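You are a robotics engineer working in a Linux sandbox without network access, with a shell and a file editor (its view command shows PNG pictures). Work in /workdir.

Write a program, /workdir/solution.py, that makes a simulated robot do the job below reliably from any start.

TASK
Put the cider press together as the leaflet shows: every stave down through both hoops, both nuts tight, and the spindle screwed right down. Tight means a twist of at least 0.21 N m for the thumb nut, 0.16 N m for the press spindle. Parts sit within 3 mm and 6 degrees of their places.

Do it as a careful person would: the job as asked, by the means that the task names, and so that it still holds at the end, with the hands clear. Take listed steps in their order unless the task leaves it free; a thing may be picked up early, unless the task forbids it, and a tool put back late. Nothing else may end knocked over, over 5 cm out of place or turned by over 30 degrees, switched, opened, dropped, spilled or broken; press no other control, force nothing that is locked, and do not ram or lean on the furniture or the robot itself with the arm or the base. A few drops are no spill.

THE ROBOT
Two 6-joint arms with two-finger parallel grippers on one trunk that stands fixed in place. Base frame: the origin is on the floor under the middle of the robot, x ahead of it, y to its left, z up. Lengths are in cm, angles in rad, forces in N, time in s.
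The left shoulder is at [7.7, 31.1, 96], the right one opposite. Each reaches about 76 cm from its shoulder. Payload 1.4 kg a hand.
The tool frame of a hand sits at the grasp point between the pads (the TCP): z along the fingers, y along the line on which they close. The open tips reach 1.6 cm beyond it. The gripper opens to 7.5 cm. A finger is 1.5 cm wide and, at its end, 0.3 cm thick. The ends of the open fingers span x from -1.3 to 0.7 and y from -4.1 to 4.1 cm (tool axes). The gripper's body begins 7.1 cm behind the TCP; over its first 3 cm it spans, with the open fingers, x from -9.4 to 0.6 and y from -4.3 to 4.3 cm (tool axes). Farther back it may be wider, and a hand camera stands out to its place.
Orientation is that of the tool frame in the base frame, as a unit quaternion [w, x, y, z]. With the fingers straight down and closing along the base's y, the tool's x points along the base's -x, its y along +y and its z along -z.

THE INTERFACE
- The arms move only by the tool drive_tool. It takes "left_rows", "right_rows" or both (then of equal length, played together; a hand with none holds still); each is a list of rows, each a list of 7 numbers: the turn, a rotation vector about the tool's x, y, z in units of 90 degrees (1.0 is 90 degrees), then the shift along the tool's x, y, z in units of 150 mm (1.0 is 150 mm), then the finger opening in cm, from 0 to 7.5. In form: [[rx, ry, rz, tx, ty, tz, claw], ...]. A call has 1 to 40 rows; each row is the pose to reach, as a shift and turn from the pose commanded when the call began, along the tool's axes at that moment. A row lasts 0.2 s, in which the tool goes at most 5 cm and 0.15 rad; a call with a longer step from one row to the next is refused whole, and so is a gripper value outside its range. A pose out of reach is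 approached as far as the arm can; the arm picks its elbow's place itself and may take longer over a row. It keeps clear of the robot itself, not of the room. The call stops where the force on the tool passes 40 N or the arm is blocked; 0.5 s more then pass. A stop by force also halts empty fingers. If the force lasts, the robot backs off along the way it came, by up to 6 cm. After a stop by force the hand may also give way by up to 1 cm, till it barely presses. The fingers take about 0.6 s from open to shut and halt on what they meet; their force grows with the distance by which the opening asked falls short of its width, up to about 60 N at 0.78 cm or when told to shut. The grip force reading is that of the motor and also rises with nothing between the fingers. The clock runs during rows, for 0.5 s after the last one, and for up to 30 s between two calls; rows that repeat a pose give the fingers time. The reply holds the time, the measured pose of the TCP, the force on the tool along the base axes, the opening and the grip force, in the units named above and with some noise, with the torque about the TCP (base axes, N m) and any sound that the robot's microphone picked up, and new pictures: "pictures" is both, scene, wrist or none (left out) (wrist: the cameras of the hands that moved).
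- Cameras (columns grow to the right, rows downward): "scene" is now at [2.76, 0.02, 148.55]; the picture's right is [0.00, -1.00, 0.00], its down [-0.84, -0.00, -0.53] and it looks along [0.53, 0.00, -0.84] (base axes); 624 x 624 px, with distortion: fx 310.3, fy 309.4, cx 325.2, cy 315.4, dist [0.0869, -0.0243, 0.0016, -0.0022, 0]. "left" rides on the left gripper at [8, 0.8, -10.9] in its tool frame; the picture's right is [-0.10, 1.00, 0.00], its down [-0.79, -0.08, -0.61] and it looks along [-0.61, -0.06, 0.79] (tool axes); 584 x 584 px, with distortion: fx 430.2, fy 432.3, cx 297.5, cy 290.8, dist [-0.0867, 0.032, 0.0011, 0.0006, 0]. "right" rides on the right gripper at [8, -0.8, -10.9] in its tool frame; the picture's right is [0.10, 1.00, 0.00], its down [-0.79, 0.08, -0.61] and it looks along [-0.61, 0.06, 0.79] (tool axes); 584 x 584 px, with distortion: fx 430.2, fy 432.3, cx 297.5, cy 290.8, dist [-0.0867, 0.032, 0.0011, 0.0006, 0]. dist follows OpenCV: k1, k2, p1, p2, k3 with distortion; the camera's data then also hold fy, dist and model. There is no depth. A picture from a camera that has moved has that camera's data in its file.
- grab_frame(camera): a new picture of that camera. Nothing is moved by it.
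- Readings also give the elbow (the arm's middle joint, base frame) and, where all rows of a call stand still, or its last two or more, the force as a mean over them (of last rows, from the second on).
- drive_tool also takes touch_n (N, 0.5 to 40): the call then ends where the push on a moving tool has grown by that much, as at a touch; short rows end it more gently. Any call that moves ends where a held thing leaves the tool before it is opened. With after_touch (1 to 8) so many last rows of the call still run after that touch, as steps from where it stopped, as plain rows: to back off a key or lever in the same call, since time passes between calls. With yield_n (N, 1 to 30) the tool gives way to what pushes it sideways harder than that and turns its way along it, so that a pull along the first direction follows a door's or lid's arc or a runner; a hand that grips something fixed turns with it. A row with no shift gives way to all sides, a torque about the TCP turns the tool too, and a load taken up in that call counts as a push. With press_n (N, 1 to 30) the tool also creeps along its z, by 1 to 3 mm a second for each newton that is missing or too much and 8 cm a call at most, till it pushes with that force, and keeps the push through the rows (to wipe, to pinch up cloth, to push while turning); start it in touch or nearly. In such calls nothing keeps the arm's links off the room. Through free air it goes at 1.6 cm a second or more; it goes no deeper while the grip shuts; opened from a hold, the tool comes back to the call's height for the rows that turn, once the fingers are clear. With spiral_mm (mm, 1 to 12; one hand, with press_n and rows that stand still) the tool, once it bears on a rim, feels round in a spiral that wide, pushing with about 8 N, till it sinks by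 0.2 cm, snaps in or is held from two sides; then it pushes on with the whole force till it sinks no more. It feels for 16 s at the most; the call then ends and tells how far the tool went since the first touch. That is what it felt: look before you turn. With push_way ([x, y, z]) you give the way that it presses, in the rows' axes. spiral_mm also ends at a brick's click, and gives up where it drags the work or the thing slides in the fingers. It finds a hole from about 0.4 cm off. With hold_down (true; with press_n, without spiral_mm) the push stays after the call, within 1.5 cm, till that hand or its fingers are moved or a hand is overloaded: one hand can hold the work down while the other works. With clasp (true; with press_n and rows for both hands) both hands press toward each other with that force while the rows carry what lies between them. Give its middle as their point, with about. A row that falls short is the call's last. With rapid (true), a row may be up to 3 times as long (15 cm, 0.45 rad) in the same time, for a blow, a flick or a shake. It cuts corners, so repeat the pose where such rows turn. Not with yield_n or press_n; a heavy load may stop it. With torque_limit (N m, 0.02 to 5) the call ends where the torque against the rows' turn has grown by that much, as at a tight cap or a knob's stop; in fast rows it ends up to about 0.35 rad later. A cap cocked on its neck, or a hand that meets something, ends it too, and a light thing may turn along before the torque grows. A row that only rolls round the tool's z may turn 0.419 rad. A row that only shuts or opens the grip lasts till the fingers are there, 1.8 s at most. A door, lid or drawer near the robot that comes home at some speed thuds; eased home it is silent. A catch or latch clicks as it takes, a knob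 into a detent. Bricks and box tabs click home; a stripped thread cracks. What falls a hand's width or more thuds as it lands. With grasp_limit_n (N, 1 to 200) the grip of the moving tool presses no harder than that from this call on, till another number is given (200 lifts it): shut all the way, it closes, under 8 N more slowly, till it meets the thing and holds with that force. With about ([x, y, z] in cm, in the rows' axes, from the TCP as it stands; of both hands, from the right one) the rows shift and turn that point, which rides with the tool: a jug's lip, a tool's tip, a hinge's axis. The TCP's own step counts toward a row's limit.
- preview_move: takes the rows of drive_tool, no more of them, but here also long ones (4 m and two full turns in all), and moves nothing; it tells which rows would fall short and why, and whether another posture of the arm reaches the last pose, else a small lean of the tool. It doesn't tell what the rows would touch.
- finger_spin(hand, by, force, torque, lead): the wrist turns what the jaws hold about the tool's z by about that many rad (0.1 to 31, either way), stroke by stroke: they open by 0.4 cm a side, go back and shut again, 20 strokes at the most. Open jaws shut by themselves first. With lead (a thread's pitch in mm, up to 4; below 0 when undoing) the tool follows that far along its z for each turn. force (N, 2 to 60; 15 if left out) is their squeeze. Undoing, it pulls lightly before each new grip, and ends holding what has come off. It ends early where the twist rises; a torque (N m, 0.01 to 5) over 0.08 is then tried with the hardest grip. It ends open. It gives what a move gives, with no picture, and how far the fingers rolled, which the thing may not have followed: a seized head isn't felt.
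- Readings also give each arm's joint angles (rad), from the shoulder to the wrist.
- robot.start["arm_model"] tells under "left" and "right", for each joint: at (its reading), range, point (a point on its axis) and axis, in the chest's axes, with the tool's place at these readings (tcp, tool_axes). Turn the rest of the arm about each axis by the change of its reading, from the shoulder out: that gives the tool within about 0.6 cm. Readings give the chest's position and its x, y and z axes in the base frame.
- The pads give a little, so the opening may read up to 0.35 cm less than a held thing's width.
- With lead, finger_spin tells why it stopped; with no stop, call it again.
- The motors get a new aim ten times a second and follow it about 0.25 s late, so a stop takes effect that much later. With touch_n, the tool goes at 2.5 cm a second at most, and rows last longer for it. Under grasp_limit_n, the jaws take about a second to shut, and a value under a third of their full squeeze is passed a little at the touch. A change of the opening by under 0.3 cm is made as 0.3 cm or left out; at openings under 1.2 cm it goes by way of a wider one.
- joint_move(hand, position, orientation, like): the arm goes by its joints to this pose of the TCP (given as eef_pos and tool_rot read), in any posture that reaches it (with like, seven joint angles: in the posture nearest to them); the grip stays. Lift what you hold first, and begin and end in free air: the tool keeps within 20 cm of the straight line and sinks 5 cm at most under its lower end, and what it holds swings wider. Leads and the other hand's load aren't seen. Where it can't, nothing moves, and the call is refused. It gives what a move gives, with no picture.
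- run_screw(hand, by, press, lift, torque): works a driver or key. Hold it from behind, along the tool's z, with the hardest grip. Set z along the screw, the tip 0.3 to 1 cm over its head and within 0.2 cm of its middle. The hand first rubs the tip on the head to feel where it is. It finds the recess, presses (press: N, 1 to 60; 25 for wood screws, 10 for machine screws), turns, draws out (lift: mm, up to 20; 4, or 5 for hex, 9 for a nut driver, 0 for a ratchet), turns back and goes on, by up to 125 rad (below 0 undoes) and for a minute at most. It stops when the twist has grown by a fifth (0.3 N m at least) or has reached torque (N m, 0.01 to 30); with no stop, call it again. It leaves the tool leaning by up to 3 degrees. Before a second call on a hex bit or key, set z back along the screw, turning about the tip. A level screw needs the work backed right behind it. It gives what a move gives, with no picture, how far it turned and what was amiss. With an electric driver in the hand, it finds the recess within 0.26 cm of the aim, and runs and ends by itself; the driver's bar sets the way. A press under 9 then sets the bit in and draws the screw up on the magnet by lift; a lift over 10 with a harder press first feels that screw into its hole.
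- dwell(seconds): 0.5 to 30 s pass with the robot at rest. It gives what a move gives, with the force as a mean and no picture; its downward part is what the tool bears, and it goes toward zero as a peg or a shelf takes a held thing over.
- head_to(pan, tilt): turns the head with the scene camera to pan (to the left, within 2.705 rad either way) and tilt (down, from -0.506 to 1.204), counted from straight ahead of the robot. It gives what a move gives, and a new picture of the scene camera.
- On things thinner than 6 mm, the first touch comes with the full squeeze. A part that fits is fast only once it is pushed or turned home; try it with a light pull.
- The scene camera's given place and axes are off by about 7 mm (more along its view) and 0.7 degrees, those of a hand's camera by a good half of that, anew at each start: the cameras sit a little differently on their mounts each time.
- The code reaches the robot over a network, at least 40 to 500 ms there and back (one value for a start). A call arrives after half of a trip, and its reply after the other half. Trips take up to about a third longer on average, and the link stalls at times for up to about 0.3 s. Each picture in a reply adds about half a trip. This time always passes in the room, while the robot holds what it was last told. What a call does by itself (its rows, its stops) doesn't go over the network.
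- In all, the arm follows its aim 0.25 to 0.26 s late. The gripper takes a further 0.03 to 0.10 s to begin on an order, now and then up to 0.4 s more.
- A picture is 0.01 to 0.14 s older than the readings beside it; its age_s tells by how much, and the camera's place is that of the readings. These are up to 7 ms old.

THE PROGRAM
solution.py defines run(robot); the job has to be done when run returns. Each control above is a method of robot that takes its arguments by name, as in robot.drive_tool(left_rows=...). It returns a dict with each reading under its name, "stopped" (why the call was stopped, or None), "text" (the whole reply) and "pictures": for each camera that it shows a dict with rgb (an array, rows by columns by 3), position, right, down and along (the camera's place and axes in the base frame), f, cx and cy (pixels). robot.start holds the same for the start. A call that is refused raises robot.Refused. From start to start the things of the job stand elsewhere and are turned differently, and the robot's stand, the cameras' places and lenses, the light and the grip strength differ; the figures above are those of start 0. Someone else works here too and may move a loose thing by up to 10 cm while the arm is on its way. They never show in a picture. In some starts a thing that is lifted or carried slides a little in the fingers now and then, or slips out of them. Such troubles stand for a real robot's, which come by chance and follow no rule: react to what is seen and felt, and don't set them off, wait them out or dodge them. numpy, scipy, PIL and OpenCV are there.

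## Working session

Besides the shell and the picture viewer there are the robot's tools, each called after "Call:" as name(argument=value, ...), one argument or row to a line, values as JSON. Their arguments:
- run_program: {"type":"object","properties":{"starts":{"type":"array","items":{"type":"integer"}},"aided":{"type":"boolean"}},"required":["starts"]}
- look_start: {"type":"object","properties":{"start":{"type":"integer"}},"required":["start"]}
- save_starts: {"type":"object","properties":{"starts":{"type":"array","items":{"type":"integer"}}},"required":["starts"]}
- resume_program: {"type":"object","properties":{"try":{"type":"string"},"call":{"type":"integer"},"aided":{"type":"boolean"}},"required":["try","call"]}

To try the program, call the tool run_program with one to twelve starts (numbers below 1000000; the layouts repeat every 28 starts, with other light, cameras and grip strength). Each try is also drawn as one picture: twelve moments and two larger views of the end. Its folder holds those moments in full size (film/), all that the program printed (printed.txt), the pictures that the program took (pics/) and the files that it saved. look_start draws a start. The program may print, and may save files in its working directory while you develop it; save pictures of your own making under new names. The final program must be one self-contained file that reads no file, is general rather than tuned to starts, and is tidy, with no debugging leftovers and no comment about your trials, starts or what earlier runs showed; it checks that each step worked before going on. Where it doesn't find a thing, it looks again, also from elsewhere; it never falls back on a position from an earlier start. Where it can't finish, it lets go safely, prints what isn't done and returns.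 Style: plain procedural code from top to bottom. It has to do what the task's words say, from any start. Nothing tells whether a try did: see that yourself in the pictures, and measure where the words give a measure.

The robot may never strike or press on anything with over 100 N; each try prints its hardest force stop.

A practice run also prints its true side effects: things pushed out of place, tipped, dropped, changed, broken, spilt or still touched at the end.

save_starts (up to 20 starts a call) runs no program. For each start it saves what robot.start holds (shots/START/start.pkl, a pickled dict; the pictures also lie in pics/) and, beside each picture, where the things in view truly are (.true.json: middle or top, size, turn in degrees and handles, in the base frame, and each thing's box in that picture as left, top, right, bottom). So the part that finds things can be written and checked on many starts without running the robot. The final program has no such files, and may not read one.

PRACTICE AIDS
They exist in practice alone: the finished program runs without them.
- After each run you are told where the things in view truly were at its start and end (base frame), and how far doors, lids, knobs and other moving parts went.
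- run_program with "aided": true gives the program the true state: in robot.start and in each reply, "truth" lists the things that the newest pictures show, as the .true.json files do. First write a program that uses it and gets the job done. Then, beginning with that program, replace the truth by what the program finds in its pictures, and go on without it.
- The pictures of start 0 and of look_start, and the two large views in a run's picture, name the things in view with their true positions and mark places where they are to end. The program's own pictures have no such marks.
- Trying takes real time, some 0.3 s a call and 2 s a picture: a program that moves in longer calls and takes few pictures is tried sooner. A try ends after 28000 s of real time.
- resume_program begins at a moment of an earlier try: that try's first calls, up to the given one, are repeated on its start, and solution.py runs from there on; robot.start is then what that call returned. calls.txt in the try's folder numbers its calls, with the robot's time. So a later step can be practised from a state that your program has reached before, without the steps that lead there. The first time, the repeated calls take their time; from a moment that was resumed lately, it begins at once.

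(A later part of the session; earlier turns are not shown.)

```bash
cd /workdir && cat p/07_plan.py p/07b_look.py
```

```text
# ---------------------------------------------------------------- choosing grips

def grips(spots, tilts=np.radians(np.arange(-60, 121, 7.5))):
    """Tool poses in a thing's frame, with the widths gripped and a cost, for spots (point, headings, width, cost)."""
    found = []
    for point, headings, across, cost in spots:
        towards, tilt = grid(np.radians(headings), tilts)
        found.append((backed(pose(leaning(towards, tilt), point), 1.), np.full(len(tilt), across), cost + .25 * (tilt - .35) ** 2))
    return [np.concatenate(a) for a in zip(*found)]


def face_grips():
    """Grips on the two faces of the spindle's knob."""
    towards, roll = grid(np.radians(ALL_ROUND), [-np.pi / 2, np.pi / 2])
    T = backed(pose(leaning(towards, np.pi / 2) @ turn(UP, roll), (SHAFT + .78) * UP), 2.55)
    return T, np.full(len(T), 1.56), np.full(len(T), .3)


ALL_ROUND = np.arange(0, 360, 15)
GRIPS = dict(
    hoop=grips([(turn(UP, np.radians(a)) @ [5.03, 0, 5.35], [a - 90, a + 90], 1.98, 0) for a in (36, 72, 108, 144, 216, 252, 288, 324)]),
    stave=grips([([0, 0, z], headings, across, cost) for z, cost in ((8.3, .02), (7.6, 0))
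                 for headings, across in (([0, 180], 1.2), ([90, 270], 2.3))]),
    plunger=grips([([0, 0, z], ALL_ROUND, 2.38, cost) for z, cost in ((8.7, 0), (7.6, .02))]),
    sleeve=grips([([0, 0, z], ALL_ROUND, 1.96, cost) for z, cost in ((3.7, 0), (2.4, .03))]),
    beam=grips([([x, 0, 1.08], [0, 180], 3.2, .04 * abs(x)) for x in (0, -3, 3)]),
    nut=grips([([0, 0, 1.08], ALL_ROUND, 3., 0)]),
    spindle=[np.concatenate(a) for a in zip(grips([([0, 0, SHAFT + .5], ALL_ROUND, 2 * KNOB, 0)]), face_grips())])
TURNED_OVER = {kind: pose(turn(EX, np.pi), height * UP) for kind, height in dict(stave=9, sleeve=5.6).items()}
# How far above its seat a part clears the press, and how far above it the close fit begins.
CLEAR = dict(hoop=9.4, stave=9., plunger=9., sleeve=8.8, beam=3.2, nut=1.4, spindle=3.6)
ENTRY = dict(CLEAR, stave=6.2, plunger=6.2)
# The heights above its seat at which a part may be let go.
DROPS = dict({kind: (0.,) for kind in CLEAR}, stave=(0., .6, 1.2, 1.8), nut=(.72,), spindle=(1.4,))
APPROACH, JAW_GAP = 6., 1.3


def alike(kind, T):
    """The poses in which a part is just as it is at T."""
    return T @ pose(turn(UP, np.radians(ALL_ROUND if kind in ROUND else [0, 180])))


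def upright(T):
    return T[2, 2] > .95


def lift_for(thing):
    """How far a part has to be lifted to come free."""
    if thing['on'] and base_of(thing)['kind'] == 'pan':
        return CLEAR[thing['kind']] + 1
    return 4. if thing['on'] else 2.


def pick_ease(hand, thing, start, tools, across, room):
    """How well a hand takes a thing at start with each of the tool poses; below 0 it cannot."""
    way = np.array([tools, backed(tools, APPROACH / 3), backed(tools, APPROACH), raised(tools, lift_for(thing))])
    worth = np.where(np.abs(tools[:, 2, 1]) < .3, np.minimum(ease(hand, way).min(0) - .04, .25), -1)
    good = np.flatnonzero(worth > 0)
    gap = clearance(hand, way[:3, good], across[good] + JAW_GAP, room).min(0, initial=9)
    worth[good] = np.where(gap > .17, worth[good] + .2 * np.minimum(gap, .5), -1)
    return worth


def best_plan(thing, goals, rise, start=None, drops=(0.,)):
    """The best hand and grip for taking a thing from start and lowering it by rise to one of the goals, or None.

    Where the hand cannot go all the way down, it may let go at the least of the heights drops that it gets to.
    """
    kind = thing['kind']
    start = thing['T'] if start is None else start
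    grip, across, cost = GRIPS[kind]
    if kind in TURNED_OVER and not upright(start):
        grip, across, cost = np.concatenate([grip, TURNED_OVER[kind] @ grip]), np.tile(across, 2), np.tile(cost, 2)
        goals = np.concatenate([goals, goals @ TURNED_OVER[kind]])
    room, best = obstacles([thing]), None
    with_thing = prism_set([(BULK[kind], start)] + standing([thing]))
    for hand in HANDS:
        taking = pick_ease(hand, thing, start, start @ grip, across, with_thing)
        g, k = grid(np.flatnonzero(taking > 0), np.arange(len(goals)))
        put = goals[k] @ grip[g]
        near = slack(inverse(hand, raised(put, rise))) > -.1
        g, k, put = g[near], k[near], put[near]
        room_left = ease(hand, np.array([put, raised(put, rise + 1.5)])).min(0) - .04
        worth = np.where(room_left > 0, taking[g] + np.minimum(room_left, .25) * 1.5 - cost[g], -9)
        order = np.argsort(-worth)[:min(np.sum(worth > -9), 400)]
        for some in np.array_split(order, len(order) // 25 + 1):
            if not len(some) or best and worth[some[0]] + .2 < best['worth']:
                break
            heights = np.r_[drops, np.linspace(drops[-1], rise, 5)[1:]]
            gap = clearance(hand, raised(put[some], heights[:, None]), across[g[some]] + .7, room)
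            gap = np.minimum.accumulate(gap[::-1])[::-1][:len(drops)]
            total = np.where(gap > .17, worth[some] + .25 * np.minimum(gap, .8) - .12 * np.array(drops)[:, None], -9)
            d, j = np.unravel_index(total.argmax(), total.shape)
            if total[d, j] > (best['worth'] if best else -9):
                i = some[j]
                best = dict(worth=total[d, j], hand=hand, grip=grip[g[i]], across=across[g[i]], goal=goals[k[i]], drop=drops[d])
    return best


def seat_pose(seat):
    return seat['on']['T'] @ seat['T']


def seat_plan(thing, seat, start=None):
    kind = thing['kind']
    return best_plan(thing, alike(kind, seat_pose(seat)), CLEAR[kind], start, DROPS[kind])


def free_places(thing, way, count):
    """Poses in which a part can rest on the table in one way, well within reach and clear of all else."""
    T, half = NOW['table']
    spots = carried(T, RANDOM.uniform(-1, 1, (3000, 3)) * np.r_[half, 0])
    reach = np.sort(norm(spots[:, None, :2] - [SHOULDER[hand][:2] for hand in HANDS]))
    spots = spots[(reach[:, 0] > 28) & (reach[:, 0] < 60)]
    poses = resting(thing['kind'], way, spots, RANDOM.uniform(0, 2 * np.pi, len(spots)))
    points = carried(poses, SKIN[thing['kind']])
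    room = np.minimum(gaps(points, 0., obstacles([thing]), 7.), inland(points) + 1).min(1)
    return poses[room > 3][np.argsort(-(room + RANDOM.uniform(0, 4, len(room)))[room > 3])[:count]]


def relay_plan(thing, seats):
    """The best move of a part to a place on the table from where it can go on to one of the seats, or None."""
    kind, best = thing['kind'], None
    for way in RESTS[kind]:
        for T in free_places(thing, way, 60):
            onward = next(filter(None, (seat_plan(thing, seat, T) for seat in seats[:2])), None)
            if onward and (not best or onward['worth'] > best['worth']):
                plan = best_plan(thing, alike(kind, T), 2.5)
                if plan and (not best or plan['worth'] > best['worth']):
                    best = dict(plan, worth=min(plan['worth'], onward['worth']))
            if best and best['worth'] > .55:
                break
        if best:
            return best
    return None


# ---------------------------------------------------------------- looking round

def lookouts(hand, point, distances):
    """Tool poses from which a hand's camera sees a point, just below the fingertips."""
    towards, tilt, far = grid(heading(point - SHOULDER[hand]) + np.linspace(-1.6, 1.6, 13), np.arange(.1, 1.25, .22), distances)
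    R = leaning(towards, tilt)
    return pose(R, point - far[:, None] * (R @ [-.31, 0, .95]) - R @ MOUNT[hand][:3, 3])


def shown(hand, T, points, bodies):
    """The share of some points that a hand's camera sees past bodies, with the tool at T."""
    C = T @ MOUNT[hand]
    xy = flat(C, points)
    depth = cast(stage(C, bodies + hand_bodies(hand, T)), xy)[0]
    return np.mean((depth > (points - C[:3, 3]) @ C[:3, 2] - .5) & (np.abs(xy) < .6).all(1))


def look_at(points, distances, hands=HANDS):
    """Takes a picture of some points from well above the table, with the empty hand that sees them best, or returns None."""
    centre, room, bodies, options = points.mean(0), obstacles(), bodies_of(others_than([])), []
    for hand in hands:
        poses = lookouts(hand, centre, distances)
        poses = poses[ease(hand, poses) > .08]
        balls, radii = arm_balls(hand, poses, 7.5)
        poses = poses[((balls[..., 2] - radii).min(-1) > TABLE + 13) & (clearance(hand, poses, 7.5, room) > 2.9)]
        sight = centre - (poses @ MOUNT[hand])[:, :3, 3]
        worth = -.02 * norm(sight) - np.abs(unit(sight)[:, 2] + .75) + RANDOM.uniform(0, .3, len(poses))
        options += [(worth[i] + shown(hand, poses[i], points, bodies), hand, poses[i]) for i in np.argsort(-worth)[:15] if not held(hand)]
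    for _, hand, T in sorted(options, key=lambda option: -option[0])[:4]:
        if travel(hand, T, 7.5):
            return snap(hand)
    return None


def watch(hand, points, way):
    """Brings a hand to where its camera sees points from another side than the other hand, which will take the poses way."""
    centre, worker = points.mean(0), OTHER[hand]
    poses = np.concatenate([tool(hand)[None], lookouts(hand, centre, [21, 26, 32])])
    sight = centre - (poses @ MOUNT[hand])[:, :3, 3]
    theirs = unit(centre - (way[0] @ MOUNT[worker])[:3, 3])
    worth = np.minimum(norm(np.cross(unit(sight), theirs)), .9) - .015 * norm(sight) - .8 * np.abs(unit(sight)[:, 2] + .55)
    worth[0] += .2
    good = np.flatnonzero(ease(hand, poses) > .06)
    good = good[clearance(hand, poses[good], width(hand), obstacles(), partner=as_partner(worker, way)) > 2]
    good = good[np.argsort(-worth[good])[:25]]
    bodies = hand_bodies(worker, way[0])
    seen = np.array([shown(hand, poses[i], points, bodies) for i in good])
    for i in good[seen > .3][np.argsort(-(worth[good] + seen)[seen > .3])[:3]]:
        if i == 0 or travel(hand, poses[i], ask=False):
            return True
    return False


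def around(point, size):
    return point + np.r_[np.eye(3), -np.eye(3)] * size


def scan(towards):
    """Turns the head, and returns its picture."""
    reply = NOW['robot'].head_to(pan=float(np.clip(towards, -2, 2)), tilt=.95)
    take_readings(reply)
    return camera('scene', reply['pictures']['scene'])


def glance(point, size, distances, any_way=True):
    cam = look_at(around(point, [size, size, 0]), distances)
    if cam:
        review(cam, any_way)


def search(any_way=True):
    """Looks for what is lost: where it was, then with the head, then with the hands all over the table."""
    T, half = NOW['table']
    for distances in ([30, 38], [24, 34, 46]):
        for thing in lost_things():
            if thing['was'] and thing['lost']:
                glance(pivot(thing), 8, distances, any_way)
    if lost_things():
        park()
    for aside in (0, -.6, .6):
        if lost_things():
            review(scan(heading(T[:3, 3]) + aside), any_way)
    spots = carried(T, np.transpose(grid([-.75, -.25, .25], np.linspace(-1.1, 1.1, 8), [0])) * np.r_[half, 0])
    for point in sorted(spots, key=lambda p: min(norm(p - SHOULDER[hand]) for hand in HANDS)):
        if lost_things():
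            glance(point, 8, [34, 42, 50], any_way)
    if any(thing['kind'] in MASS or thing['kind'] in ('pan', 'rack') for thing in lost_things()):
        raise RuntimeError('I cannot find the ' + ', '.join(thing['kind'] for thing in lost_things()))


def survey():
    """Finds the table and everything on it, and learns on the way how the arms and cameras are off."""
    for kind in ('leaflet', 'pan', 'rack'):
        new_thing(kind)
    for x, y in zip(*grid(np.arange(-2, 3) * 4.6, [-2.6, 2.6])):
        new_thing('stave', pose(p=[x, y, .6]), of_kind('rack')[0])
    for kind in ('hoop', 'beam', 'plunger', 'block', 'spindle', 'sleeve', 'sleeve', 'nut', 'nut'):
        new_thing(kind)
    park()
    for towards in (.7, -.7):
        map_table(scan(towards))
    if NOW['table'] is None:
        raise RuntimeError('I cannot find the table')
    cam = scan(heading(NOW['table'][0][:3, 3]))
    map_table(cam)
    review(cam, False)
    for hand in HANDS:
        start, cams = MOUNT[hand], []
        for towards in heading(NOW['table'][0][:3, 3] - SHOULDER[hand]) + SIDE[hand] * np.array([.35, -.15, .85, 1.35]):
            T = pose(leaning(towards, .4), SHOULDER[hand] + turn(UP, towards)[:, 0] * 30 + UP * 10)
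            if travel(hand, T, 7.5):
                cams.append(snap(hand))
                fit_mount(cams, start)
                map_table(cams[-1])
                review(cams[-1], False)
    for _ in range(2):
        search(False)
        for thing in others_than([]):
            if not thing['checked'] and not thing['on'] and thing['kind'] != 'leaflet':
                glance(pivot(thing), 4, [28, 36, 44], False)
    search(False)
```

```bash
cd /workdir && cat p/08_work.py p/09_screw.py
```

```text
# ---------------------------------------------------------------- taking and fitting parts

def relook(cams, thing):
    """Looks at a standing thing again, allowing for ever more that it has moved. If it is not there, it counts as lost."""
    base = base_of(thing)
    group = [thing] + [other for other in with_riders(base) if other is not thing]
    for shift, angle in ((.08, .005), (.8, .1)):
        before = COV.copy()
        doubt(base, spread(shift, angle, 0, 0))
        if see(cams, group, .34):
            return True
        COV[:] = before
    lose(thing if base['worth'] > .3 else base)
    return False


def set_load(hand, mass):
    at = AT[hand][LOAD]
    COV[at], COV[:, at] = 0, 0
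    STATE[at], COV[at, at] = mass, (mass / 2) ** 2


def grasp(thing, plan):
    """Grips a thing where it stands, and tells whether that worked."""
    hand, grip = plan['hand'], plan['grip']
    planned, opening = thing['T'], plan['across'] + plan.get('gap', JAW_GAP)
    if not travel(hand, backed(planned @ grip, APPROACH), opening, then=[planned @ grip]):
        return False
    if not relook([snap(hand)], thing):
        return False
    moved = twist_to(planned, thing['T'])
    if norm(moved[:3]) > .6 or norm(moved[3:]) > .1:
        return False
    goal = thing['T'] @ grip
    stopped = play({hand: commands_for(hand, straight(aimed(hand), backed(goal, 2.5)) + straight(backed(goal, 2.5), goal, .7) + [goal])})
    trace('at grip', thing['kind'], twist_to(goal, tool(hand)), NOW['reply'][hand + '_wrist_force'])
    if not stopped:
        set_jaws(hand, 0., grasp_limit_n=200)
    trace('width', width(hand), plan['across'], NOW['reply'][hand + '_grip_force'])
    if stopped or abs(width(hand) + .1 - plan['across']) > .45:
        set_jaws(hand, opening)
        withdraw(hand)
        doubt(thing, spread(.3, .05, 0, 0) * (not thing['on']))
        return False
    return True


def take(thing, plan):
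    """Grips a part and lifts it. Tells whether it is in the hand."""
    if not grasp(thing, plan):
        return False
    hand, grip = plan['hand'], plan['grip']
    lift, off = lift_for(thing), twist_to(np.eye(4), inv(tool(hand)) @ thing['T'] @ grip) * [1, 0, 1, 0, 1, 0]
    settle_thing(thing, twisted(np.eye(4), off) @ inv(grip), spread(.12, .025), hand=hand)
    thing['seat'] = None
    set_load(hand, MASS[thing['kind']])
    glide(hand, raised(aimed(hand), lift), 1.)
    return holds(hand, plan)


def holds(hand, plan):
    """Tells whether the hand still has its load; one that is gone counts as lost."""
    if width(hand) > plan['across'] - .6:
        return True
    thing = held(hand)
    settle_thing(thing, where(thing), spread(1., .1))
    lose(thing)
    set_load(hand, 0.)
    return False


def let_go(hand, T, cov, on=None):
    """Opens the hand, believing its load to come to rest at T, and draws back."""
    thing, opening = held(hand), width(hand) + .8
    set_jaws(hand, opening)
    settle_thing(thing, T, cov, on)
    set_load(hand, 0.)
    withdraw(hand)


def withdraw(hand):
    """Takes the open fingers away from what is between them."""
    start, room = aimed(hand), obstacles()
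    ways = np.array([backed(start, 4.5), raised(backed(start, 2.5), 2.5), raised(start, 4.5), backed(start, 3.)])
    steps = np.array([twisted(start, np.outer([.2, .4, .7, 1], twist_to(start, T))) for T in ways])
    gap = clearance(hand, steps, width(hand), room, partner=as_partner(OTHER[hand]))
    worth = np.minimum(gap.min(1), .25) * 4 + .2 * np.minimum(gap[:, -1], 1.5) + 200 * np.minimum(ease(hand, steps).min(1) - .02, 0)
    glide(hand, ways[worth.argmax()], 1.)


def misfit(thing, seat):
    """How far a part is from its seat: sideways (at its fitting points), in height, and in tilt."""
    D = inv(seat_pose(seat)) @ where(thing)
    points = np.array([[-ROD, 0, 0], [ROD, 0, 0]]) if thing['kind'] in ('hoop', 'beam') else np.zeros((1, 3))
    D = D @ TURNED_OVER[thing['kind']] if D[2, 2] < 0 and thing['kind'] in TURNED_OVER else D
    there = carried(D, points)
    return norm(there[:, None, :2] - points[:, :2]).min(1).max(), there[:, 2].max(), np.arccos(min(D[2, 2], 1))


def see_held(hand, eyes, company):
    """Measures where a hand's load is against some standing things. Tells whether it was seen."""
    thing, cams = held(hand), [snap(eye) for eye in eyes]
    for slip, angle, shift in ((.08, .015, .03), (.6, .15, .5), (1.2, .4, .1)):
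        before = COV.copy()
        doubt(thing, np.diag([slip, .03, slip, angle / 3, angle, angle / 3]) ** 2)
        doubt(of_kind('pan')[0], spread(shift, shift / 10, 0, 0))
        if see(cams, [thing] + company, .33):
            return True
        COV[:] = before
    return False


def feasible(hand, poses):
    """Tells whether a hand can take poses and open a little there."""
    return ease(hand, poses).min(0) > 0 and clearance(hand, poses, width(hand) + .6, obstacles()).min(0) > -.05


def fit_in(thing, plan, seat):
    """Lowers a held part to its seat, checking by sight that it goes in. Tells whether it is there, still held."""
    hand, kind, pan = plan['hand'], thing['kind'], of_kind('pan')[0]
    way_round, entry = inv(seat_pose(seat)) @ plan['goal'], ENTRY[kind]

    def above(height):
        return raised(seat_pose(seat) @ way_round, height) @ inv(thing['T'])

    def sighted():
        return holds(hand, plan) and see_held(hand, eyes, press()) and (pan['worth'] > .3 or pan['points'] < 30)

    heights = np.array([entry + 1, CLEAR[kind] + 1.5, entry / 2, plan['drop']])
    way = above(heights)
    if not travel(hand, way[1], then=way) or not holds(hand, plan):
        return False
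    mouths = [[-ROD, 0, 0], [ROD, 0, 0]] if kind in ('hoop', 'beam') else [[0, 0, 0]]
    marks = carried(raised(seat_pose(seat), entry + 5.6 * (kind == 'hoop')), mouths)
    eyes = [hand] + [OTHER[hand]] * watch(OTHER[hand], np.vstack([around(mark, 1) for mark in marks]), way)
    if not sighted():
        return False
    for _ in range(5):
        if not feasible(hand, above(heights)):
            trace('not feasible', kind)
            return False
        glide(hand, above(entry + .7), 1.)
        if not sighted():
            return False
        trace('over', kind, misfit(thing, seat))
        for _ in range(3):
            glide(hand, above(entry + .35), .2)
            trace('near', kind, misfit(thing, seat))
            if misfit(thing, seat)[0] < .13:
                break
            glide(hand, above(entry + 1.), .4)
        depth = min(entry - plan['drop'], 1.)
        stopped = glide(hand, above(entry - min(depth + .15, 1.)), .15)
        trace('felt', kind, misfit(thing, seat), NOW['reply'][hand + '_wrist_force'])
        COV[AT[hand][WANDER], AT[hand][WANDER]] += np.repeat([.2, .006], 3) ** 2
        seen = sighted()
        trace('in', kind, misfit(thing, seat), seen)
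        if seen and not stopped and misfit(thing, seat)[1] < entry - .55 * depth:
            stopped = glide(hand, above(plan['drop'] + .1), .5)
            trace('down', kind, misfit(thing, seat), NOW['reply'][hand + '_wrist_force'])
            if not stopped:
                return holds(hand, plan)
        if not held(hand):
            return False
        glide(hand, raised(aimed(hand), entry + 1 - misfit(thing, seat)[1]), .5)
        fade(hand, 0.)
    return False


def set_down(thing, plan):
    """Puts a held part on the table at a plan's goal, and tells whether it has left the hand."""
    hand, goal = plan['hand'], plan['goal']
    if travel(hand, raised(goal, 2.5) @ inv(thing['T']), then=[goal @ inv(thing['T'])]) and holds(hand, plan):
        see_held(hand, [hand], others_than([thing]))
        if feasible(hand, raised(goal, np.array([0, 2.])) @ inv(thing['T'])):
            glide(hand, goal @ inv(thing['T']), .5)
            let_go(hand, goal, spread(.25, .04, 0, 0))
            relook([snap(hand)], thing)
    return not held(hand)


def put_aside(thing, plan):
    """Empties a hand on to a free place on the table."""
    hand = plan['hand']
    for way in RESTS[thing['kind']]:
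        goals = np.array([alike(thing['kind'], T) for T in free_places(thing, way, 150)]).reshape(-1, 4, 4)
        tools = raised(goals @ inv(thing['T']), np.array([[0], [2.5]]))
        good = np.flatnonzero(ease(hand, tools).min(0, initial=9) > .1)[:300]
        good = good[clearance(hand, tools[0, good], width(hand) + 1, obstacles()) > .3]
        for i in good[np.argsort(norm(tools[0, good, :3, 3] - tool(hand)[:3, 3]))[:3]]:
            if set_down(thing, dict(plan, goal=goals[i])):
                return
    raise RuntimeError('there is no place to put the ' + thing['kind'] + ' down')


def relay(thing, plan):
    """Moves a part to another place on the table."""
    trace('RELAY', thing['kind'], plan['hand'], plan['worth'], thing['T'][:3, 3], plan['goal'][:3, 3])
    if take(thing, plan) and not set_down(thing, plan):
        put_aside(thing, plan)


def seated(thing, seat):
    """Tells whether a part is in its seat, or on the start of its thread."""
    aside, high, tilt = misfit(thing, seat)
    return aside < .35 and high < DROPS[thing['kind']][0] + .35 and tilt < .1


def seat_part(thing, plan, seat):
    """Takes a part to its seat; it counts as seated only once it has been seen there, let go."""
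    hand, kind = plan['hand'], thing['kind']
    trace('PLAN', kind, hand, plan['worth'], plan['across'], plan['drop'], np.degrees(np.arccos(-(plan['goal'] @ plan['grip'])[2, 2])))
    if not take(thing, plan):
        return
    way_round = inv(seat_pose(seat)) @ plan['goal']
    if fit_in(thing, plan, seat):
        let_go(hand, raised(seat_pose(seat) @ way_round, DROPS[kind][0]), spread(.08, .01, .15 + (plan['drop'] - DROPS[kind][0]) / 2), seat['on'])
        if relook([snap(eye) for eye in HANDS], thing) and seated(thing, seat):
            thing['seat'] = seat
        trace('SEATED', kind, thing['seat'] is seat, misfit(thing, seat))
    elif held(hand):
        put_aside(thing, plan)


def fill(kind, seats):
    """Puts a part of a kind into each of the seats, in their order where that can be done."""
    for _ in range(2 * len(seats) + 8):
        search()
        free = [seat for seat in seats if not any(thing['seat'] is seat for thing in THINGS)]
        if not free:
            return
        for thing in of_kind(kind):
            if not thing['seat'] and (seat := next((seat for seat in free if seated(thing, seat)), None)):
                settle_thing(thing, thing['T'], spread(.08, .01), seat['on'])
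                thing['seat'], free = seat, [other for other in free if other is not seat]
        loose = [thing for thing in of_kind(kind) if not thing['seat']]
        loose.sort(key=lambda thing: (base_of(thing)['kind'] == 'rack', min(norm(thing['T'][:3, 3] - SHOULDER[hand]) for hand in HANDS)))
        loose = [thing for thing in loose if base_of(thing)['kind'] == 'pan'] or loose[:4]
        for seat in free:
            plans = [(plan, thing) for thing in loose if (plan := seat_plan(thing, seat))]
            if plans:
                plan, thing = max(plans, key=lambda item: item[0]['worth'])
                seat_part(thing, plan, seat)
                break
        else:
            plan, thing = next(((plan, thing) for thing in loose if (plan := relay_plan(thing, free))), (None, None))
            if plan:
                relay(thing, plan)
            elif free:
                raise RuntimeError('I cannot reach to put in the ' + kind)
    raise RuntimeError('the ' + kind + ' does not go in')


# ---------------------------------------------------------------- screwing

# The pitch, the height and width of the wheel, the grip for tightening, and the twist to be read then, friction allowed for.
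THREAD = dict(nut=dict(pitch=.125, wheel=1.08, across=3., grip=200, twist=.4),
              spindle=dict(pitch=.3, wheel=SHAFT + .6, across=2 * KNOB, grip=25, twist=.35))
LIGHT_GRIP = 16


def stroke_plan(thing):
    """The hand and lean with the longest stroke round a threaded part: the tool's axes at its middle, and half its angle."""
    thread, room, plans = THREAD[thing['kind']], obstacles([thing]), []
    centre, angles = seat_pose(thing['seat'])[:3, 3] + thread['wheel'] * UP, np.radians(np.arange(-180, 181, 5))
    for hand in HANDS:
        for tilt in np.radians(np.arange(10, 61, 10)):
            R = leaning(heading(centre - SHOULDER[hand]) + angles, tilt)
            poses = raised(backed(pose(R, centre), 1.), np.array([[0], [misfit(thing, thing['seat'])[1] + .4]]))
            good = ease(hand, poses).min(0) > .06
            good[good] = clearance(hand, poses[:, good], thread['across'] + 1.6, room).min(0, initial=9) > .2
            good[1:] &= np.abs(np.diff(angles_for(hand, poses[0]), axis=0)).max(1) < .2
            for i, j in np.flatnonzero(np.diff(np.r_[0, good, 0])).reshape(-1, 2) - [0, 1]:
                if j > i + 3 and ease(hand, backed(poses[1, (i + j) // 2], 4.)) > .03:
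                    half = min(angles[(j - i) // 2] - angles[0], 1.75)
                    plans.append(dict(hand=hand, R=R[(i + j) // 2], half=half, worth=half - .2 * tilt))
    if not plans:
        raise RuntimeError('I cannot reach to turn the ' + thing['kind'])
    return max(plans, key=lambda plan: plan['worth'])


def gauge(hand, thing):
    """Measures how far a threaded part still is above its seat."""
    cam, pan = snap(hand), of_kind('pan')[0]
    for lift in (.12, .5):
        before = COV.copy()
        doubt(thing, spread(.01, .002, lift))
        doubt(pan, spread(lift / 2, lift / 20, 0, 0))
        if see([cam], [thing] + [other for other in press() if other is not thing], .33):
            break
        COV[:] = before
    return misfit(thing, thing['seat'])[1]


def screw(thing, tighten):
    """Runs a threaded part down to its seat, stroke by stroke, and if asked goes on till the twist shows it to be tight."""
    kind, plan = thing['kind'], stroke_plan(thing)
    thread, hand, half = THREAD[kind], plan['hand'], plan['half']
    wide, descent = thread['across'] + 1.6, thread['pitch'] * half / np.pi
    trace('STROKES', kind, hand, np.degrees(2 * half))

    def poses(angles, heights):
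        centre = seat_pose(thing['seat'])[:3, 3] + thread['wheel'] * UP
        return raised(backed(pose(turn(UP, angles) @ plan['R'], centre), 1.), heights)

    def swing(opening, angles, heights, pace, **options):
        way = paced(lambda s: poses(np.interp(s, [0, 1], angles), np.interp(s, [0, 1], heights)), 5, pace)
        NOW['opening'][hand] = opening
        return play({hand: np.concatenate([NOW['command'][hand][None], commands_for(hand, way, .4)])}, opening > 0, rapid=True, **options)

    def twist():
        return NOW['reply'][hand + '_ft_torque'][2]

    high, at, tight = misfit(thing, thing['seat'])[1], 0., 0
    if not travel(hand, backed(poses(0., high + .2), 4.), wide, then=poses(np.linspace(-half, half, 7), high)):
        return False
    high = gauge(hand, thing)
    glide(hand, poses(0., high + .2), 1.)
    stiff, done = False, False
    for stroke in range(int(2 * high / descent) + 12):
        swing(wide, [at, half], [high + .2] * 2, .3)
        at = half
        if stroke % 3 == 0 or high < .12 + descent or stiff:
            high = gauge(hand, thing)
            trace('gauge', kind, high)
        down = high < .12 or stiff and high < .3
        done = down and (tight >= 2 or not tighten)
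        if done:
            break
        if down:
            while at > .18 - half and tight < 2:
                swing(0., [at, at - .18], [high] * 2, .08, grasp_limit_n=thread['grip'])
                at, tight = at - .18, tight + (twist() > thread['twist'])
                trace('twist', kind, twist(), width(hand))
        else:
            push = .25 * (high > DROPS[kind][0] - .08)
            stopped = swing(0., [at, -half], [high - push, high - push - descent], .2, grasp_limit_n=LIGHT_GRIP)
            trace('turn', kind, twist(), width(hand), NOW['reply'][hand + '_wrist_force'])
            at, stiff = -half, twist() > .17
            if stopped or width(hand) < thread['across'] - .6:
                at = heading((tool(hand)[:3, :3] @ plan['R'].T)[:, 0])
                break
            thing['T'], high = raised(thing['T'], -descent), high - descent
    swing(wide, [at, 0.], [high + .2] * 2, .3)
    withdraw(hand)
    return done


def screw_home(thing, tighten):
    if not any(screw(thing, tighten) for _ in range(3)):
        raise RuntimeError('the ' + thing['kind'] + ' does not screw down tight')
    thing['tight'] = tighten
```

```bash
cd /workdir && cat p/09b_pan.py p/09c_run.py p/dev.py fake.py
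```

```text
# ---------------------------------------------------------------- bringing the pan within reach

# Pulled by a rod, the pan swings round a point this far behind that rod.
TRAIL = 23.
FEET = np.transpose(grid([-9.26, 9.26], [-6.25, 6.25], [0]))
ROD_GRIPS = grips([([0, 0, z], ALL_ROUND, .78, .02 * z) for z in (6.5, 8.5, 10.5)], np.radians(np.arange(52.5, 91, 7.5)))


def trailed(T, rod, ways):
    """The poses that the pan passes when the rod at x = rod is pulled straight by each of ways."""
    share = np.linspace(0, 1, 7)[1:, None]
    off = wrapped(heading(rod * T[:3, 0]) - heading(ways))
    turned = 2 * np.arctan(np.tan(off / 2) * np.exp(-share * norm(ways) / TRAIL)) - off
    return shifted(swung(T, carried(T, [rod * EX])[0], turned), share[..., None] * ways)


def awkwardness(T):
    """How hard the work is with the pan at the poses T: it should be near both arms, with the rods askew to the nearer one."""
    rack = of_kind('rack')[0]['T'][:3, 3]
    main = min(HANDS, key=lambda hand: norm(rack - SHOULDER[hand]))
    near, far = ((T[..., :3, 3] - SHOULDER[hand])[..., :2] for hand in (main, OTHER[main]))
    askew = np.abs(wrapped(heading(T[..., :3, 0]) - heading(near), np.pi))
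    turned = 14 * np.maximum(askew - 1.08, 0) + 9 * np.maximum(.45 - askew, 0)
    return np.maximum(np.abs(norm(near) - 41) - 6, 0) + .35 * np.clip(norm(far) - 52, 0, 18) + turned * np.clip((norm(near) - 42) / 6, 0, 1)


def pan_gaps(poses, things):
    """The gaps between the pan, at each of some poses, and each of some things."""
    room, backwards = prism_set([(BULK['pan'][[0, 2]], np.eye(4))]), inv(poses)
    outlines = [np.unique(np.round(carried(thing['T'], SKIN[thing['kind']])[:, :2]), axis=0) for thing in things]
    return np.stack([gaps(carried(backwards, np.insert(xy, 2, TABLE + 2.7, 1)), 0., room, 6.).min(-1) for xy in outlines], -1)


def drag_plan(T, rod, way):
    """The best hand and grip for pulling the pan from T by a rod, or None. Loose parts that are in the way do not count."""
    pan, best = of_kind('pan')[0], None
    grip, across, cost = ROD_GRIPS
    grip, passed = shifted(grip, rod * EX), trailed(T, rod, way[None])[:, 0]
    others = standing([pan] + [thing for thing in THINGS if thing.get('in the way')])
    for hand in HANDS:
        worth = pick_ease(hand, pan, T, T @ grip, across + 1, prism_set(others + [(BULK['pan'], T)]))
        for share, P in zip(np.linspace(0, 1, 7)[1:], passed):
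            good = np.flatnonzero(worth > 0)
            tools = shifted(T @ grip[good], share * way)
            room = prism_set(others + [(np.delete(BULK['pan'], 3 + (rod > 0), 0), P)])
            worth[good] = np.minimum(worth[good], np.minimum(ease(hand, np.array([tools, backed(tools, 4.)])).min(0) - .05,
                                                             clearance(hand, tools, 3., room) - .8))
        worth = np.where(worth > 0, worth - cost, -9)
        if worth.max() > (best['worth'] if best else -9):
            best = dict(worth=worth.max(), hand=hand, grip=grip[worth.argmax()], across=.78, gap=2.3)
    return best


def plan_drags(price):
    """The best series of up to three pulls [(rod, way, poses passed)], and the loose parts that would be in their way.

    Each such part adds a price to the awkwardness.
    """
    pan = of_kind('pan')[0]
    things = [thing for thing in others_than([pan]) if not thing['on']]
    fixed = np.array([thing['kind'] not in MASS for thing in things])
    least = np.minimum(np.where(fixed, 2., 3.), pan_gaps(pan['T'], things) - .3)
    towards, far = grid(np.radians(np.arange(0, 360, 15)), [3, 6, 9, 12, 15, 19])
    ways = turn(UP, towards)[:, :, 0] * far[:, None]
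    best = awkwardness(pan['T']), pan['T'], [], np.zeros(len(things), bool)
    series = [best]
    for count in (1, 2, 3):
        longer = []
        for _, T, drags, met in series:
            for rod in (-ROD, ROD):
                poses = trailed(T, rod, ways)
                hit = (pan_gaps(poses, things) < least).any(0) | met
                footing = inland(carried(poses, FEET)).min((0, 2)) > min(3., inland(carried(pan['T'], FEET)).min() - .2)
                cost = awkwardness(poses[-1]) + 1.2 * count + price * hit.sum(1) + .02 * far
                longer += [(cost[i], poses[-1, i], drags + [(rod, ways[i], poses[:, i])], hit[i])
                           for i in np.flatnonzero(footing & ~hit[:, fixed].any(1))]
        series = []
        for item in sorted(longer, key=lambda item: item[0] - price * item[3].sum() / 2)[:300]:
            if len(series) < 8 and all(norm(twist_to(item[1], other[1]) * [1, 1, 0, 0, 0, 10]) > 3 for other in series):
                for thing, met in zip(things, item[3]):
                    thing['in the way'] = met
                if drag_plan(item[2][-2][2][-1] if count > 1 else pan['T'], *item[2][-1][:2]):
                    series.append(item)
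        best = min([best] + series, key=lambda item: item[0])
    for thing in things:
        thing['in the way'] = False
    return best[2], [thing for thing, met in zip(things, best[3]) if met]


def drag(rod, way):
    """Pulls the pan by one of its rods, and finds where it has got to."""
    pan = of_kind('pan')[0]
    plan = drag_plan(pan['T'], rod, way)
    trace('DRAG', rod, way, plan and (plan['hand'], plan['worth']))
    if plan and grasp(pan, plan):
        hand, start = plan['hand'], tool(plan['hand'])
        make_way(OTHER[hand], as_partner(hand, shifted(start, np.outer([0, .5, 1], way))))
        glide(hand, shifted(aimed(hand), way * (1 + .6 / norm(way))), .8, free=False)
        trace('pulled', NOW['reply'][hand + '_wrist_force'], twist_to(aimed(hand), tool(hand)))
        glide(hand, tool(hand), free=False)
        moved = (tool(hand) - start)[:3, 3] * [1, 1, 0]
        set_jaws(hand, 3.)
        settle_thing(pan, trailed(pan['T'], rod, moved[None])[-1, 0], spread(.8, .08, 0, 0))
        glide(hand, backed(aimed(hand), 4.))
        expected = pan['T']
        glance(pivot(pan), 8, [28, 36, 44])
        trace('pan at', pan['T'][:3, 3], twist_to(expected, pan['T']), awkwardness(pan['T']))
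    search()


def can_take(thing):
    grip, across, _ = GRIPS[thing['kind']]
    return any(pick_ease(hand, thing, thing['T'], thing['T'] @ grip, across, obstacles()).max() > .08 for hand in HANDS)


def clear_for(drags, in_the_way, seats):
    """Moves the parts that the pan would run into or that the finished press would hide. Tells whether none is left."""
    pan, start = of_kind('pan')[0], of_kind('pan')[0]['T']
    end = drags[-1][2][-1] if drags else start
    for thing in [thing for thing in THINGS if thing['kind'] in MASS and thing['kind'] != 'stave']:
        pan['T'], NOW['ghosts'] = end, [(BULK['press'], end)] * (thing['kind'] != 'hoop')
        needed = any(thing is other for other in in_the_way) or not can_take(thing)
        NOW['ghosts'] += [(BULK['pan'], T) for _, _, poses in drags for T in poses] + [(BULK['pan'], start)]
        places = free_places(thing, RESTS[thing['kind']][0], 40) if needed else []
        NOW['ghosts'] = []
        onward = [max((plan['worth'] for seat in seats[thing['kind']] if (plan := seat_plan(thing, seat, T))), default=-1) for T in places]
        pan['T'] = start
        plans = [(min(plan['worth'], worth), plan) for T, worth in zip(places, onward) if (plan := best_plan(thing, alike(thing['kind'], T), 2.5))]
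        trace('clear', thing['kind'], needed, len(places), len(plans))
        if plans:
            relay(thing, max(plans, key=lambda item: item[0])[1])
            search()
            start = pan['T']


def bring_pan(seats):
    """Clears the way, then pulls the pan to where both arms can work on it."""
    for _ in range(2):
        drags, in_the_way = plan_drags(1.5)
        trace('DRAGS', awkwardness(of_kind('pan')[0]['T']), [(rod, way[:2]) for rod, way, _ in drags], drags and awkwardness(drags[-1][2][-1]), [t['kind'] for t in in_the_way])
        clear_for(drags, in_the_way, seats)
        for _ in range(5):
            drags = plan_drags(99.)[0]
            if not drags:
                break
            drag(*drags[0][:2])
        if awkwardness(of_kind('pan')[0]['T']) < 9:
            return


# ---------------------------------------------------------------- the job

def list_seats():
    """The places of the parts, in the leaflet's order."""
    pan, hoop = of_kind('pan')[0], of_kind('hoop')[0]

    def on_pan(z, places=(0,)):
        return [dict(on=pan, T=pose(p=[x, 0, z])) for x in places]

    slots = [dict(on=hoop, T=pose(turn(UP, a + np.pi / 2), turn(UP, a) @ (SLOT * EX))) for a in np.arange(10) * np.pi / 5]
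    return dict(hoop=on_pan(FLOOR), stave=slots, plunger=on_pan(FLOOR), sleeve=on_pan(FLOOR + HOOP_TOP, (-ROD, ROD)),
                beam=on_pan(14.8), nut=on_pan(16.68, (-ROD, ROD)), spindle=on_pan(13.55))


def hardest_first(slots):
    """Sorts the slots by how hard each would be to fill between the staves of all the others."""
    stave = min(of_kind('stave'), key=lambda thing: min(norm(thing['T'][:3, 3] - SHOULDER[hand]) for hand in HANDS))
    worth = []
    for slot in slots:
        NOW['ghosts'] = [(BULK['stave'], seat_pose(other)) for other in slots if other is not slot]
        plan = seat_plan(stave, slot)
        worth.append(plan['worth'] if plan else -9)
    NOW['ghosts'] = []
    trace('slots', worth)
    return [slots[i] for i in np.argsort(worth)]


def assemble():
    survey()
    seats = list_seats()
    trace_stage('survey', seats)
    bring_pan(seats)
    trace_stage('pan', seats)
    for kind in ('hoop', 'stave', 'plunger', 'sleeve', 'beam', 'nut'):
        fill(kind, hardest_first(seats[kind]) if kind == 'stave' else seats[kind])
        trace_stage(kind, seats)
    # A nut that is tightened alone would tip the hoops, so both are run down first.
    first, second = of_kind('nut')
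    screw_home(first, False)
    screw_home(second, True)
    screw_home(first, True)
    trace_stage('tight', seats)
    fill('spindle', seats['spindle'])
    trace_stage('spindle', seats)
    screw_home(of_kind('spindle')[0], True)


def undone():
    """What is still wrong with the press."""
    parts = [thing for thing in THINGS if thing['kind'] in MASS]
    wrong = [thing['kind'] + ' not in place' for thing in parts if not thing['seat'] or not seated(thing, thing['seat'])]
    return wrong + [thing['kind'] + ' not tight' for thing in parts if thing['kind'] in THREAD and not thing.get('tight')]


def run(robot):
    robot = trace_robot(robot)
    begin(robot)
    try:
        assemble()
        for hand in HANDS:
            cam = look_at(around(of_kind('pan')[0]['T'][:3, 3] + 11 * UP, 6), [28, 34], [hand])
            if cam:
                review(cam)
    except (RuntimeError, robot.Refused) as trouble:
        print('Stopped:', trouble)
        trace_trouble()
        NOW['ghosts'] = []
        for hand in HANDS:
            try:
                if held(hand):
                    put_aside(held(hand), dict(hand=hand, across=width(hand)))
            except (RuntimeError, robot.Refused) as trouble:
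                print('Stopped:', trouble)
    park()
    trace_stage('end', None)
    print('Not done: ' + ', '.join(undone()) if undone() else 'The press is put together.')


import pickle, time, os, sys
np.set_printoptions(precision=2, suppress=True, linewidth=200, formatter={'float': lambda x: '%.2f' % x})
DEV = dict(n=0, t0=time.time(), truth={}, pics=[], save=True, out=open('out.txt', 'a'))
NAMES = {'press pan': 'pan', 'hoop frame': 'hoop', 'stave': 'stave', 'wooden plunger': 'plunger', 'crossbeam': 'beam', 'spacer sleeve': 'sleeve', 'thumb nut': 'nut', 'press spindle': 'spindle'}
MIDDLE = dict(pan=[0, -1.4, 9], hoop=[0, 0, 3.1], stave=[0, 0, 4.5], plunger=[0, 0, 5.25], beam=[0, 0, 1.15], sleeve=[0, 0, 2.8], nut=[0, 0, .8], spindle=[0, 0, 4.05])
def fmt(a):
    if isinstance(a, (float, np.floating)): return '%.2f' % a
    if isinstance(a, (tuple, list)): return '(' + ' '.join(fmt(x) for x in a) + ')'
    return str(a)
def trace(*a):
    print('[%d %.0f]' % (DEV['n'], NOW['reply']['time_s']), *map(fmt, a), file=DEV['out'], flush=True)
def trace_play(commands, reply, stopped, options):
    if stopped: trace('STOP', list(commands), stopped[:150], [reply[h + '_wrist_force'] for h in commands])
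def trace_match(cams, edges, w, shift): DEV['match'] = cams, edges, w, shift
def overlay(cam, edge, w, shift):
    im = cv2.resize(cam['rgb'][..., ::-1].astype(np.uint8), None, fx=2, fy=2, interpolation=cv2.INTER_CUBIC)
    for p, wi in zip((edge['uv'] + edge['n'] * shift[:, None] + .5) * 2 - .5, w):
        cv2.circle(im, (int(p[0] * 16), int(p[1] * 16)), 18, (255, 80, 0) if wi > .25 else (0, 255, 255), -1, cv2.LINE_AA, 4)
    return im if cam['name'] == 'scene' else im[::-1, ::-1]
def trace_see(cams, group, points, worth, u):
    DEV['fits'] = DEV.get('fits', 0) + 1
    trace('  see%d' % DEV['fits'], '+'.join(c['name'][0] for c in cams), ' '.join('%s:%d/%.2f' % (t['kind'][:3], n, w) for t, n, w in zip(group, points, worth) if n or t is group[0]), '|u|=%.1f' % norm(u))
    if DEV['save'] and points.sum():
        _, edges, w, shift = DEV['match']; cut = np.cumsum([len(e['uv']) for e in edges])[:-1]
        os.makedirs('o', exist_ok=True)
        cv2.imwrite('o/%03d.jpg' % DEV['fits'], np.hstack([overlay(*a) for a in zip(cams, edges, np.split(w, cut), np.split(shift, cut))]), [cv2.IMWRITE_JPEG_QUALITY, 80])
def truth_of(thing):
    c = carried(where(thing), [MIDDLE.get(thing['kind'], [0, 0, 0])])[0]
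    cand = [t for t in DEV.get('last_truth', []) if NAMES.get(t['name']) == thing['kind']]
    if cand:
        t = min(cand, key=lambda t: norm(np.array(t['centre']) - c)); return np.array(t['centre']) - c, t.get('tilt')
def trace_belief(group):
    t = truth_of(group[0])
    if t and group[0]['kind'] != 'pan':
        p = truth_of(of_kind('pan')[0]); trace('    truth-belief', group[0]['kind'], t[0], 'tilt', t[1], 'pan', p and p[0])
class Spy:
    def __init__(self, robot): self.robot, self.start, self.Refused = robot, robot.start, robot.Refused; DEV['last_truth'] = robot.start.get('truth', [])
    def __getattr__(self, name):
        def call(**k):
            DEV['n'] += 1; r = getattr(self.robot, name)(**k)
            if r.get('truth'): DEV['last_truth'] = r['truth']
            extra = {a: b for a, b in r.items() if 'sound' in a or 'heard' in a or 'micro' in a}
            if extra: trace('SOUND', extra)
            for a in r:
                if a not in DEV.setdefault('keys', set(self.start)): DEV['keys'].add(a); trace('newkey', a, str(r[a])[:80])
            return r
        return call
def snapshot(tag):
    pickle.dump(dict(n=DEV['n'], NOW={k: v for k, v in NOW.items() if k != 'robot'}, STATE=STATE, COV=COV, THINGS=THINGS, MOUNT=MOUNT), open('snap_%s.pkl' % tag, 'wb'))
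    trace('SNAPSHOT', tag, 'call', DEV['n'], 'real %.0f cpu %.0f' % (time.time() - DEV['t0'], time.process_time()))
def restore(robot, path):
    d = pickle.load(open(path, 'rb')); NOW.update(d['NOW'], robot=robot); STATE[:] = d['STATE']; COV[:] = d['COV']; THINGS[:] = d['THINGS']; MOUNT.update(d['MOUNT']); DEV['n'] = d['n']
def trace_arms():
    for h in HANDS:
        x = STATE[AT[h]]; d = np.degrees
        trace(h, 'base', x[:3], d(x[3:6]), 'zeros', d(x[ZEROS]), 'give', d(x[GIVE]), 'tool', x[TOOL][:3], d(x[TOOL][3:]), 'mount', MOUNT[h][:3, 3])
def trace_spot(kind, T, like, edges): DEV.setdefault('spots', []).append((kind, T, like, edges)); trace('    spot', kind, T[:3, 3], '%.0f' % np.degrees(heading(T[:3, 0])), like, edges)
def trace_robot(robot): return Spy(robot)
def trace_stage(tag, seats):
    NOW['seats'] = seats; snapshot(tag)
    if tag == 'end':
        for t in THINGS:
            if t['seat']: trace('final', t['kind'], misfit(t, t['seat']))
        trace('undone', undone())
def trace_trouble():
    import traceback; trace('TROUBLE', traceback.format_exc())
# kinematic stand-in for the robot: no pictures, perfect tracking. usage: python fake.py layouts...
import os, sys, glob
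os.chdir('/workdir/f')
exec(''.join(open(f).read() for f in sorted(glob.glob('/workdir/p/0*.py'))) + open('/workdir/p/dev.py').read() + open('/workdir/map.py').read())
class Refused(Exception): pass
class Fake:
    Refused = Refused
    def __init__(self, k):
        self.start = pickle.load(open(f'/workdir/shots/{k}/start.pkl', 'rb')); self.r = dict(self.start); self.t = 0
        self.T = {h: pose(Rotation.from_quat(np.roll(self.start[h + '_tool_rot'], -1)).as_matrix(), self.start[h + '_eef_pos']) for h in HANDS}
    def drive_tool(self, **k):
        r = dict(self.r); r['stopped'] = None; f = 3 if k.get('rapid') else 1
        for h in HANDS:
            rows = np.array(k.get(h + '_rows', []))
            if not len(rows): continue
            assert len(rows) <= 40 and 0 <= rows[0, 6] <= 7.5
            D = np.concatenate([np.eye(4)[None], pose(rot(rows[:, :3] * np.pi / 2), rows[:, 3:6] * 15)])
            assert norm(np.diff(D[:, :3, 3], axis=0)).max() <= 5 * f and norm(rotvec(D[1:, :3, :3] @ np.swapaxes(D[:-1, :3, :3], 1, 2))).max() <= .15 * f
            T = self.T[h] @ D; s = slack(inverse(h, T[1:])).min()
            if s < -.01: trace('FAKE out of reach', h, s, sys._getframe(3).f_code.co_name, sys._getframe(4).f_code.co_name)
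            self.T[h] = T[-1]; r[h + '_eef_pos'] = T[-1, :3, 3]; r[h + '_tool_rot'] = np.roll(Rotation.from_matrix(T[-1, :3, :3]).as_quat(), 1)
            r[h + '_gripper_width'] = rows[-1, 6] if rows[-1, 6] > 0 else DEV.get('across', 0) - .1; n = len(rows)
            r[h + '_ft_torque'] = [0, 0, .5 * (k.get('grasp_limit_n', 0) > 20)]
        self.t += .2 * n + .7; r['time_s'] = self.t; self.r = r; return r
    def grab_frame(self, camera): self.t += .3; return self.start
def see(cams, group, least=.3, judges=1):
    for t in group: t.update(worth=.6, points=50)
    return True
def review(*a): pass
def snapshot(tag):
    trace('STAGE', tag, 'cpu %.0f' % (time.process_time() - DEV['cpu']))
    if tag in ('survey', 'pan'): DEV['maps'].append(draw_map(THINGS, NOW['table'])[:300, 45:465].copy())
def snap(name): DEV['snaps'] += 1; return dict(name=name)
_grasp, _screw = grasp, screw
def grasp(thing, plan): DEV['across'] = plan['across']; return _grasp(thing, plan)
def screw(thing, tighten): DEV['across'] = THREAD[thing['kind']]['across']; return _screw(thing, tighten)
def survey():
    TH, NOW['table'], NOW['walls'] = pickle.load(open(f'/workdir/d/things{K}.pkl', 'rb')); THINGS[:] = TH
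    for t in THINGS: t.setdefault('was', None)
    THINGS[:] = [t for t in THINGS if not t['lost']]
    park()
for K in map(int, sys.argv[1:]):
    DEV.update(n=0, snaps=0, out=open(f'fake{K}.txt', 'w'), cpu=time.process_time(), maps=[])
    print(K, end=' ')
    try: run(Fake(K))
    except Exception: import traceback; traceback.print_exc()
    L = open(f'fake{K}.txt').read()
    print('   t=%.0f calls=%d pics=%d cpu=%.0f' % (NOW['reply']['time_s'], DEV['n'], DEV['snaps'], time.process_time() - DEV['cpu']), 'awk %.1f' % awkwardness(of_kind('pan')[0]['T']), 'drags', L.count('DRAG '), 'relays', [l.split()[3] for l in L.splitlines() if 'RELAY' in l], 'minworth %.2f' % min([float(l.split()[5]) for l in L.splitlines() if 'PLAN' in l] + [9]), 'drops', [l.split()[7][:3] for l in L.splitlines() if 'PLAN stave' in l and l.split()[7] != '0.00'], 'strokes', [l.split()[5][:-3] for l in L.splitlines() if 'STROKES' in l], 'reach', L.count('FAKE'), flush=True)
    im = np.hstack((DEV['maps'] * 2)[:2]); cv2.putText(im, str(K), (5, 25), 0, .8, (0, 0, 0), 2); cv2.imwrite(f'/workdir/v/fake{K}.png', im)
```

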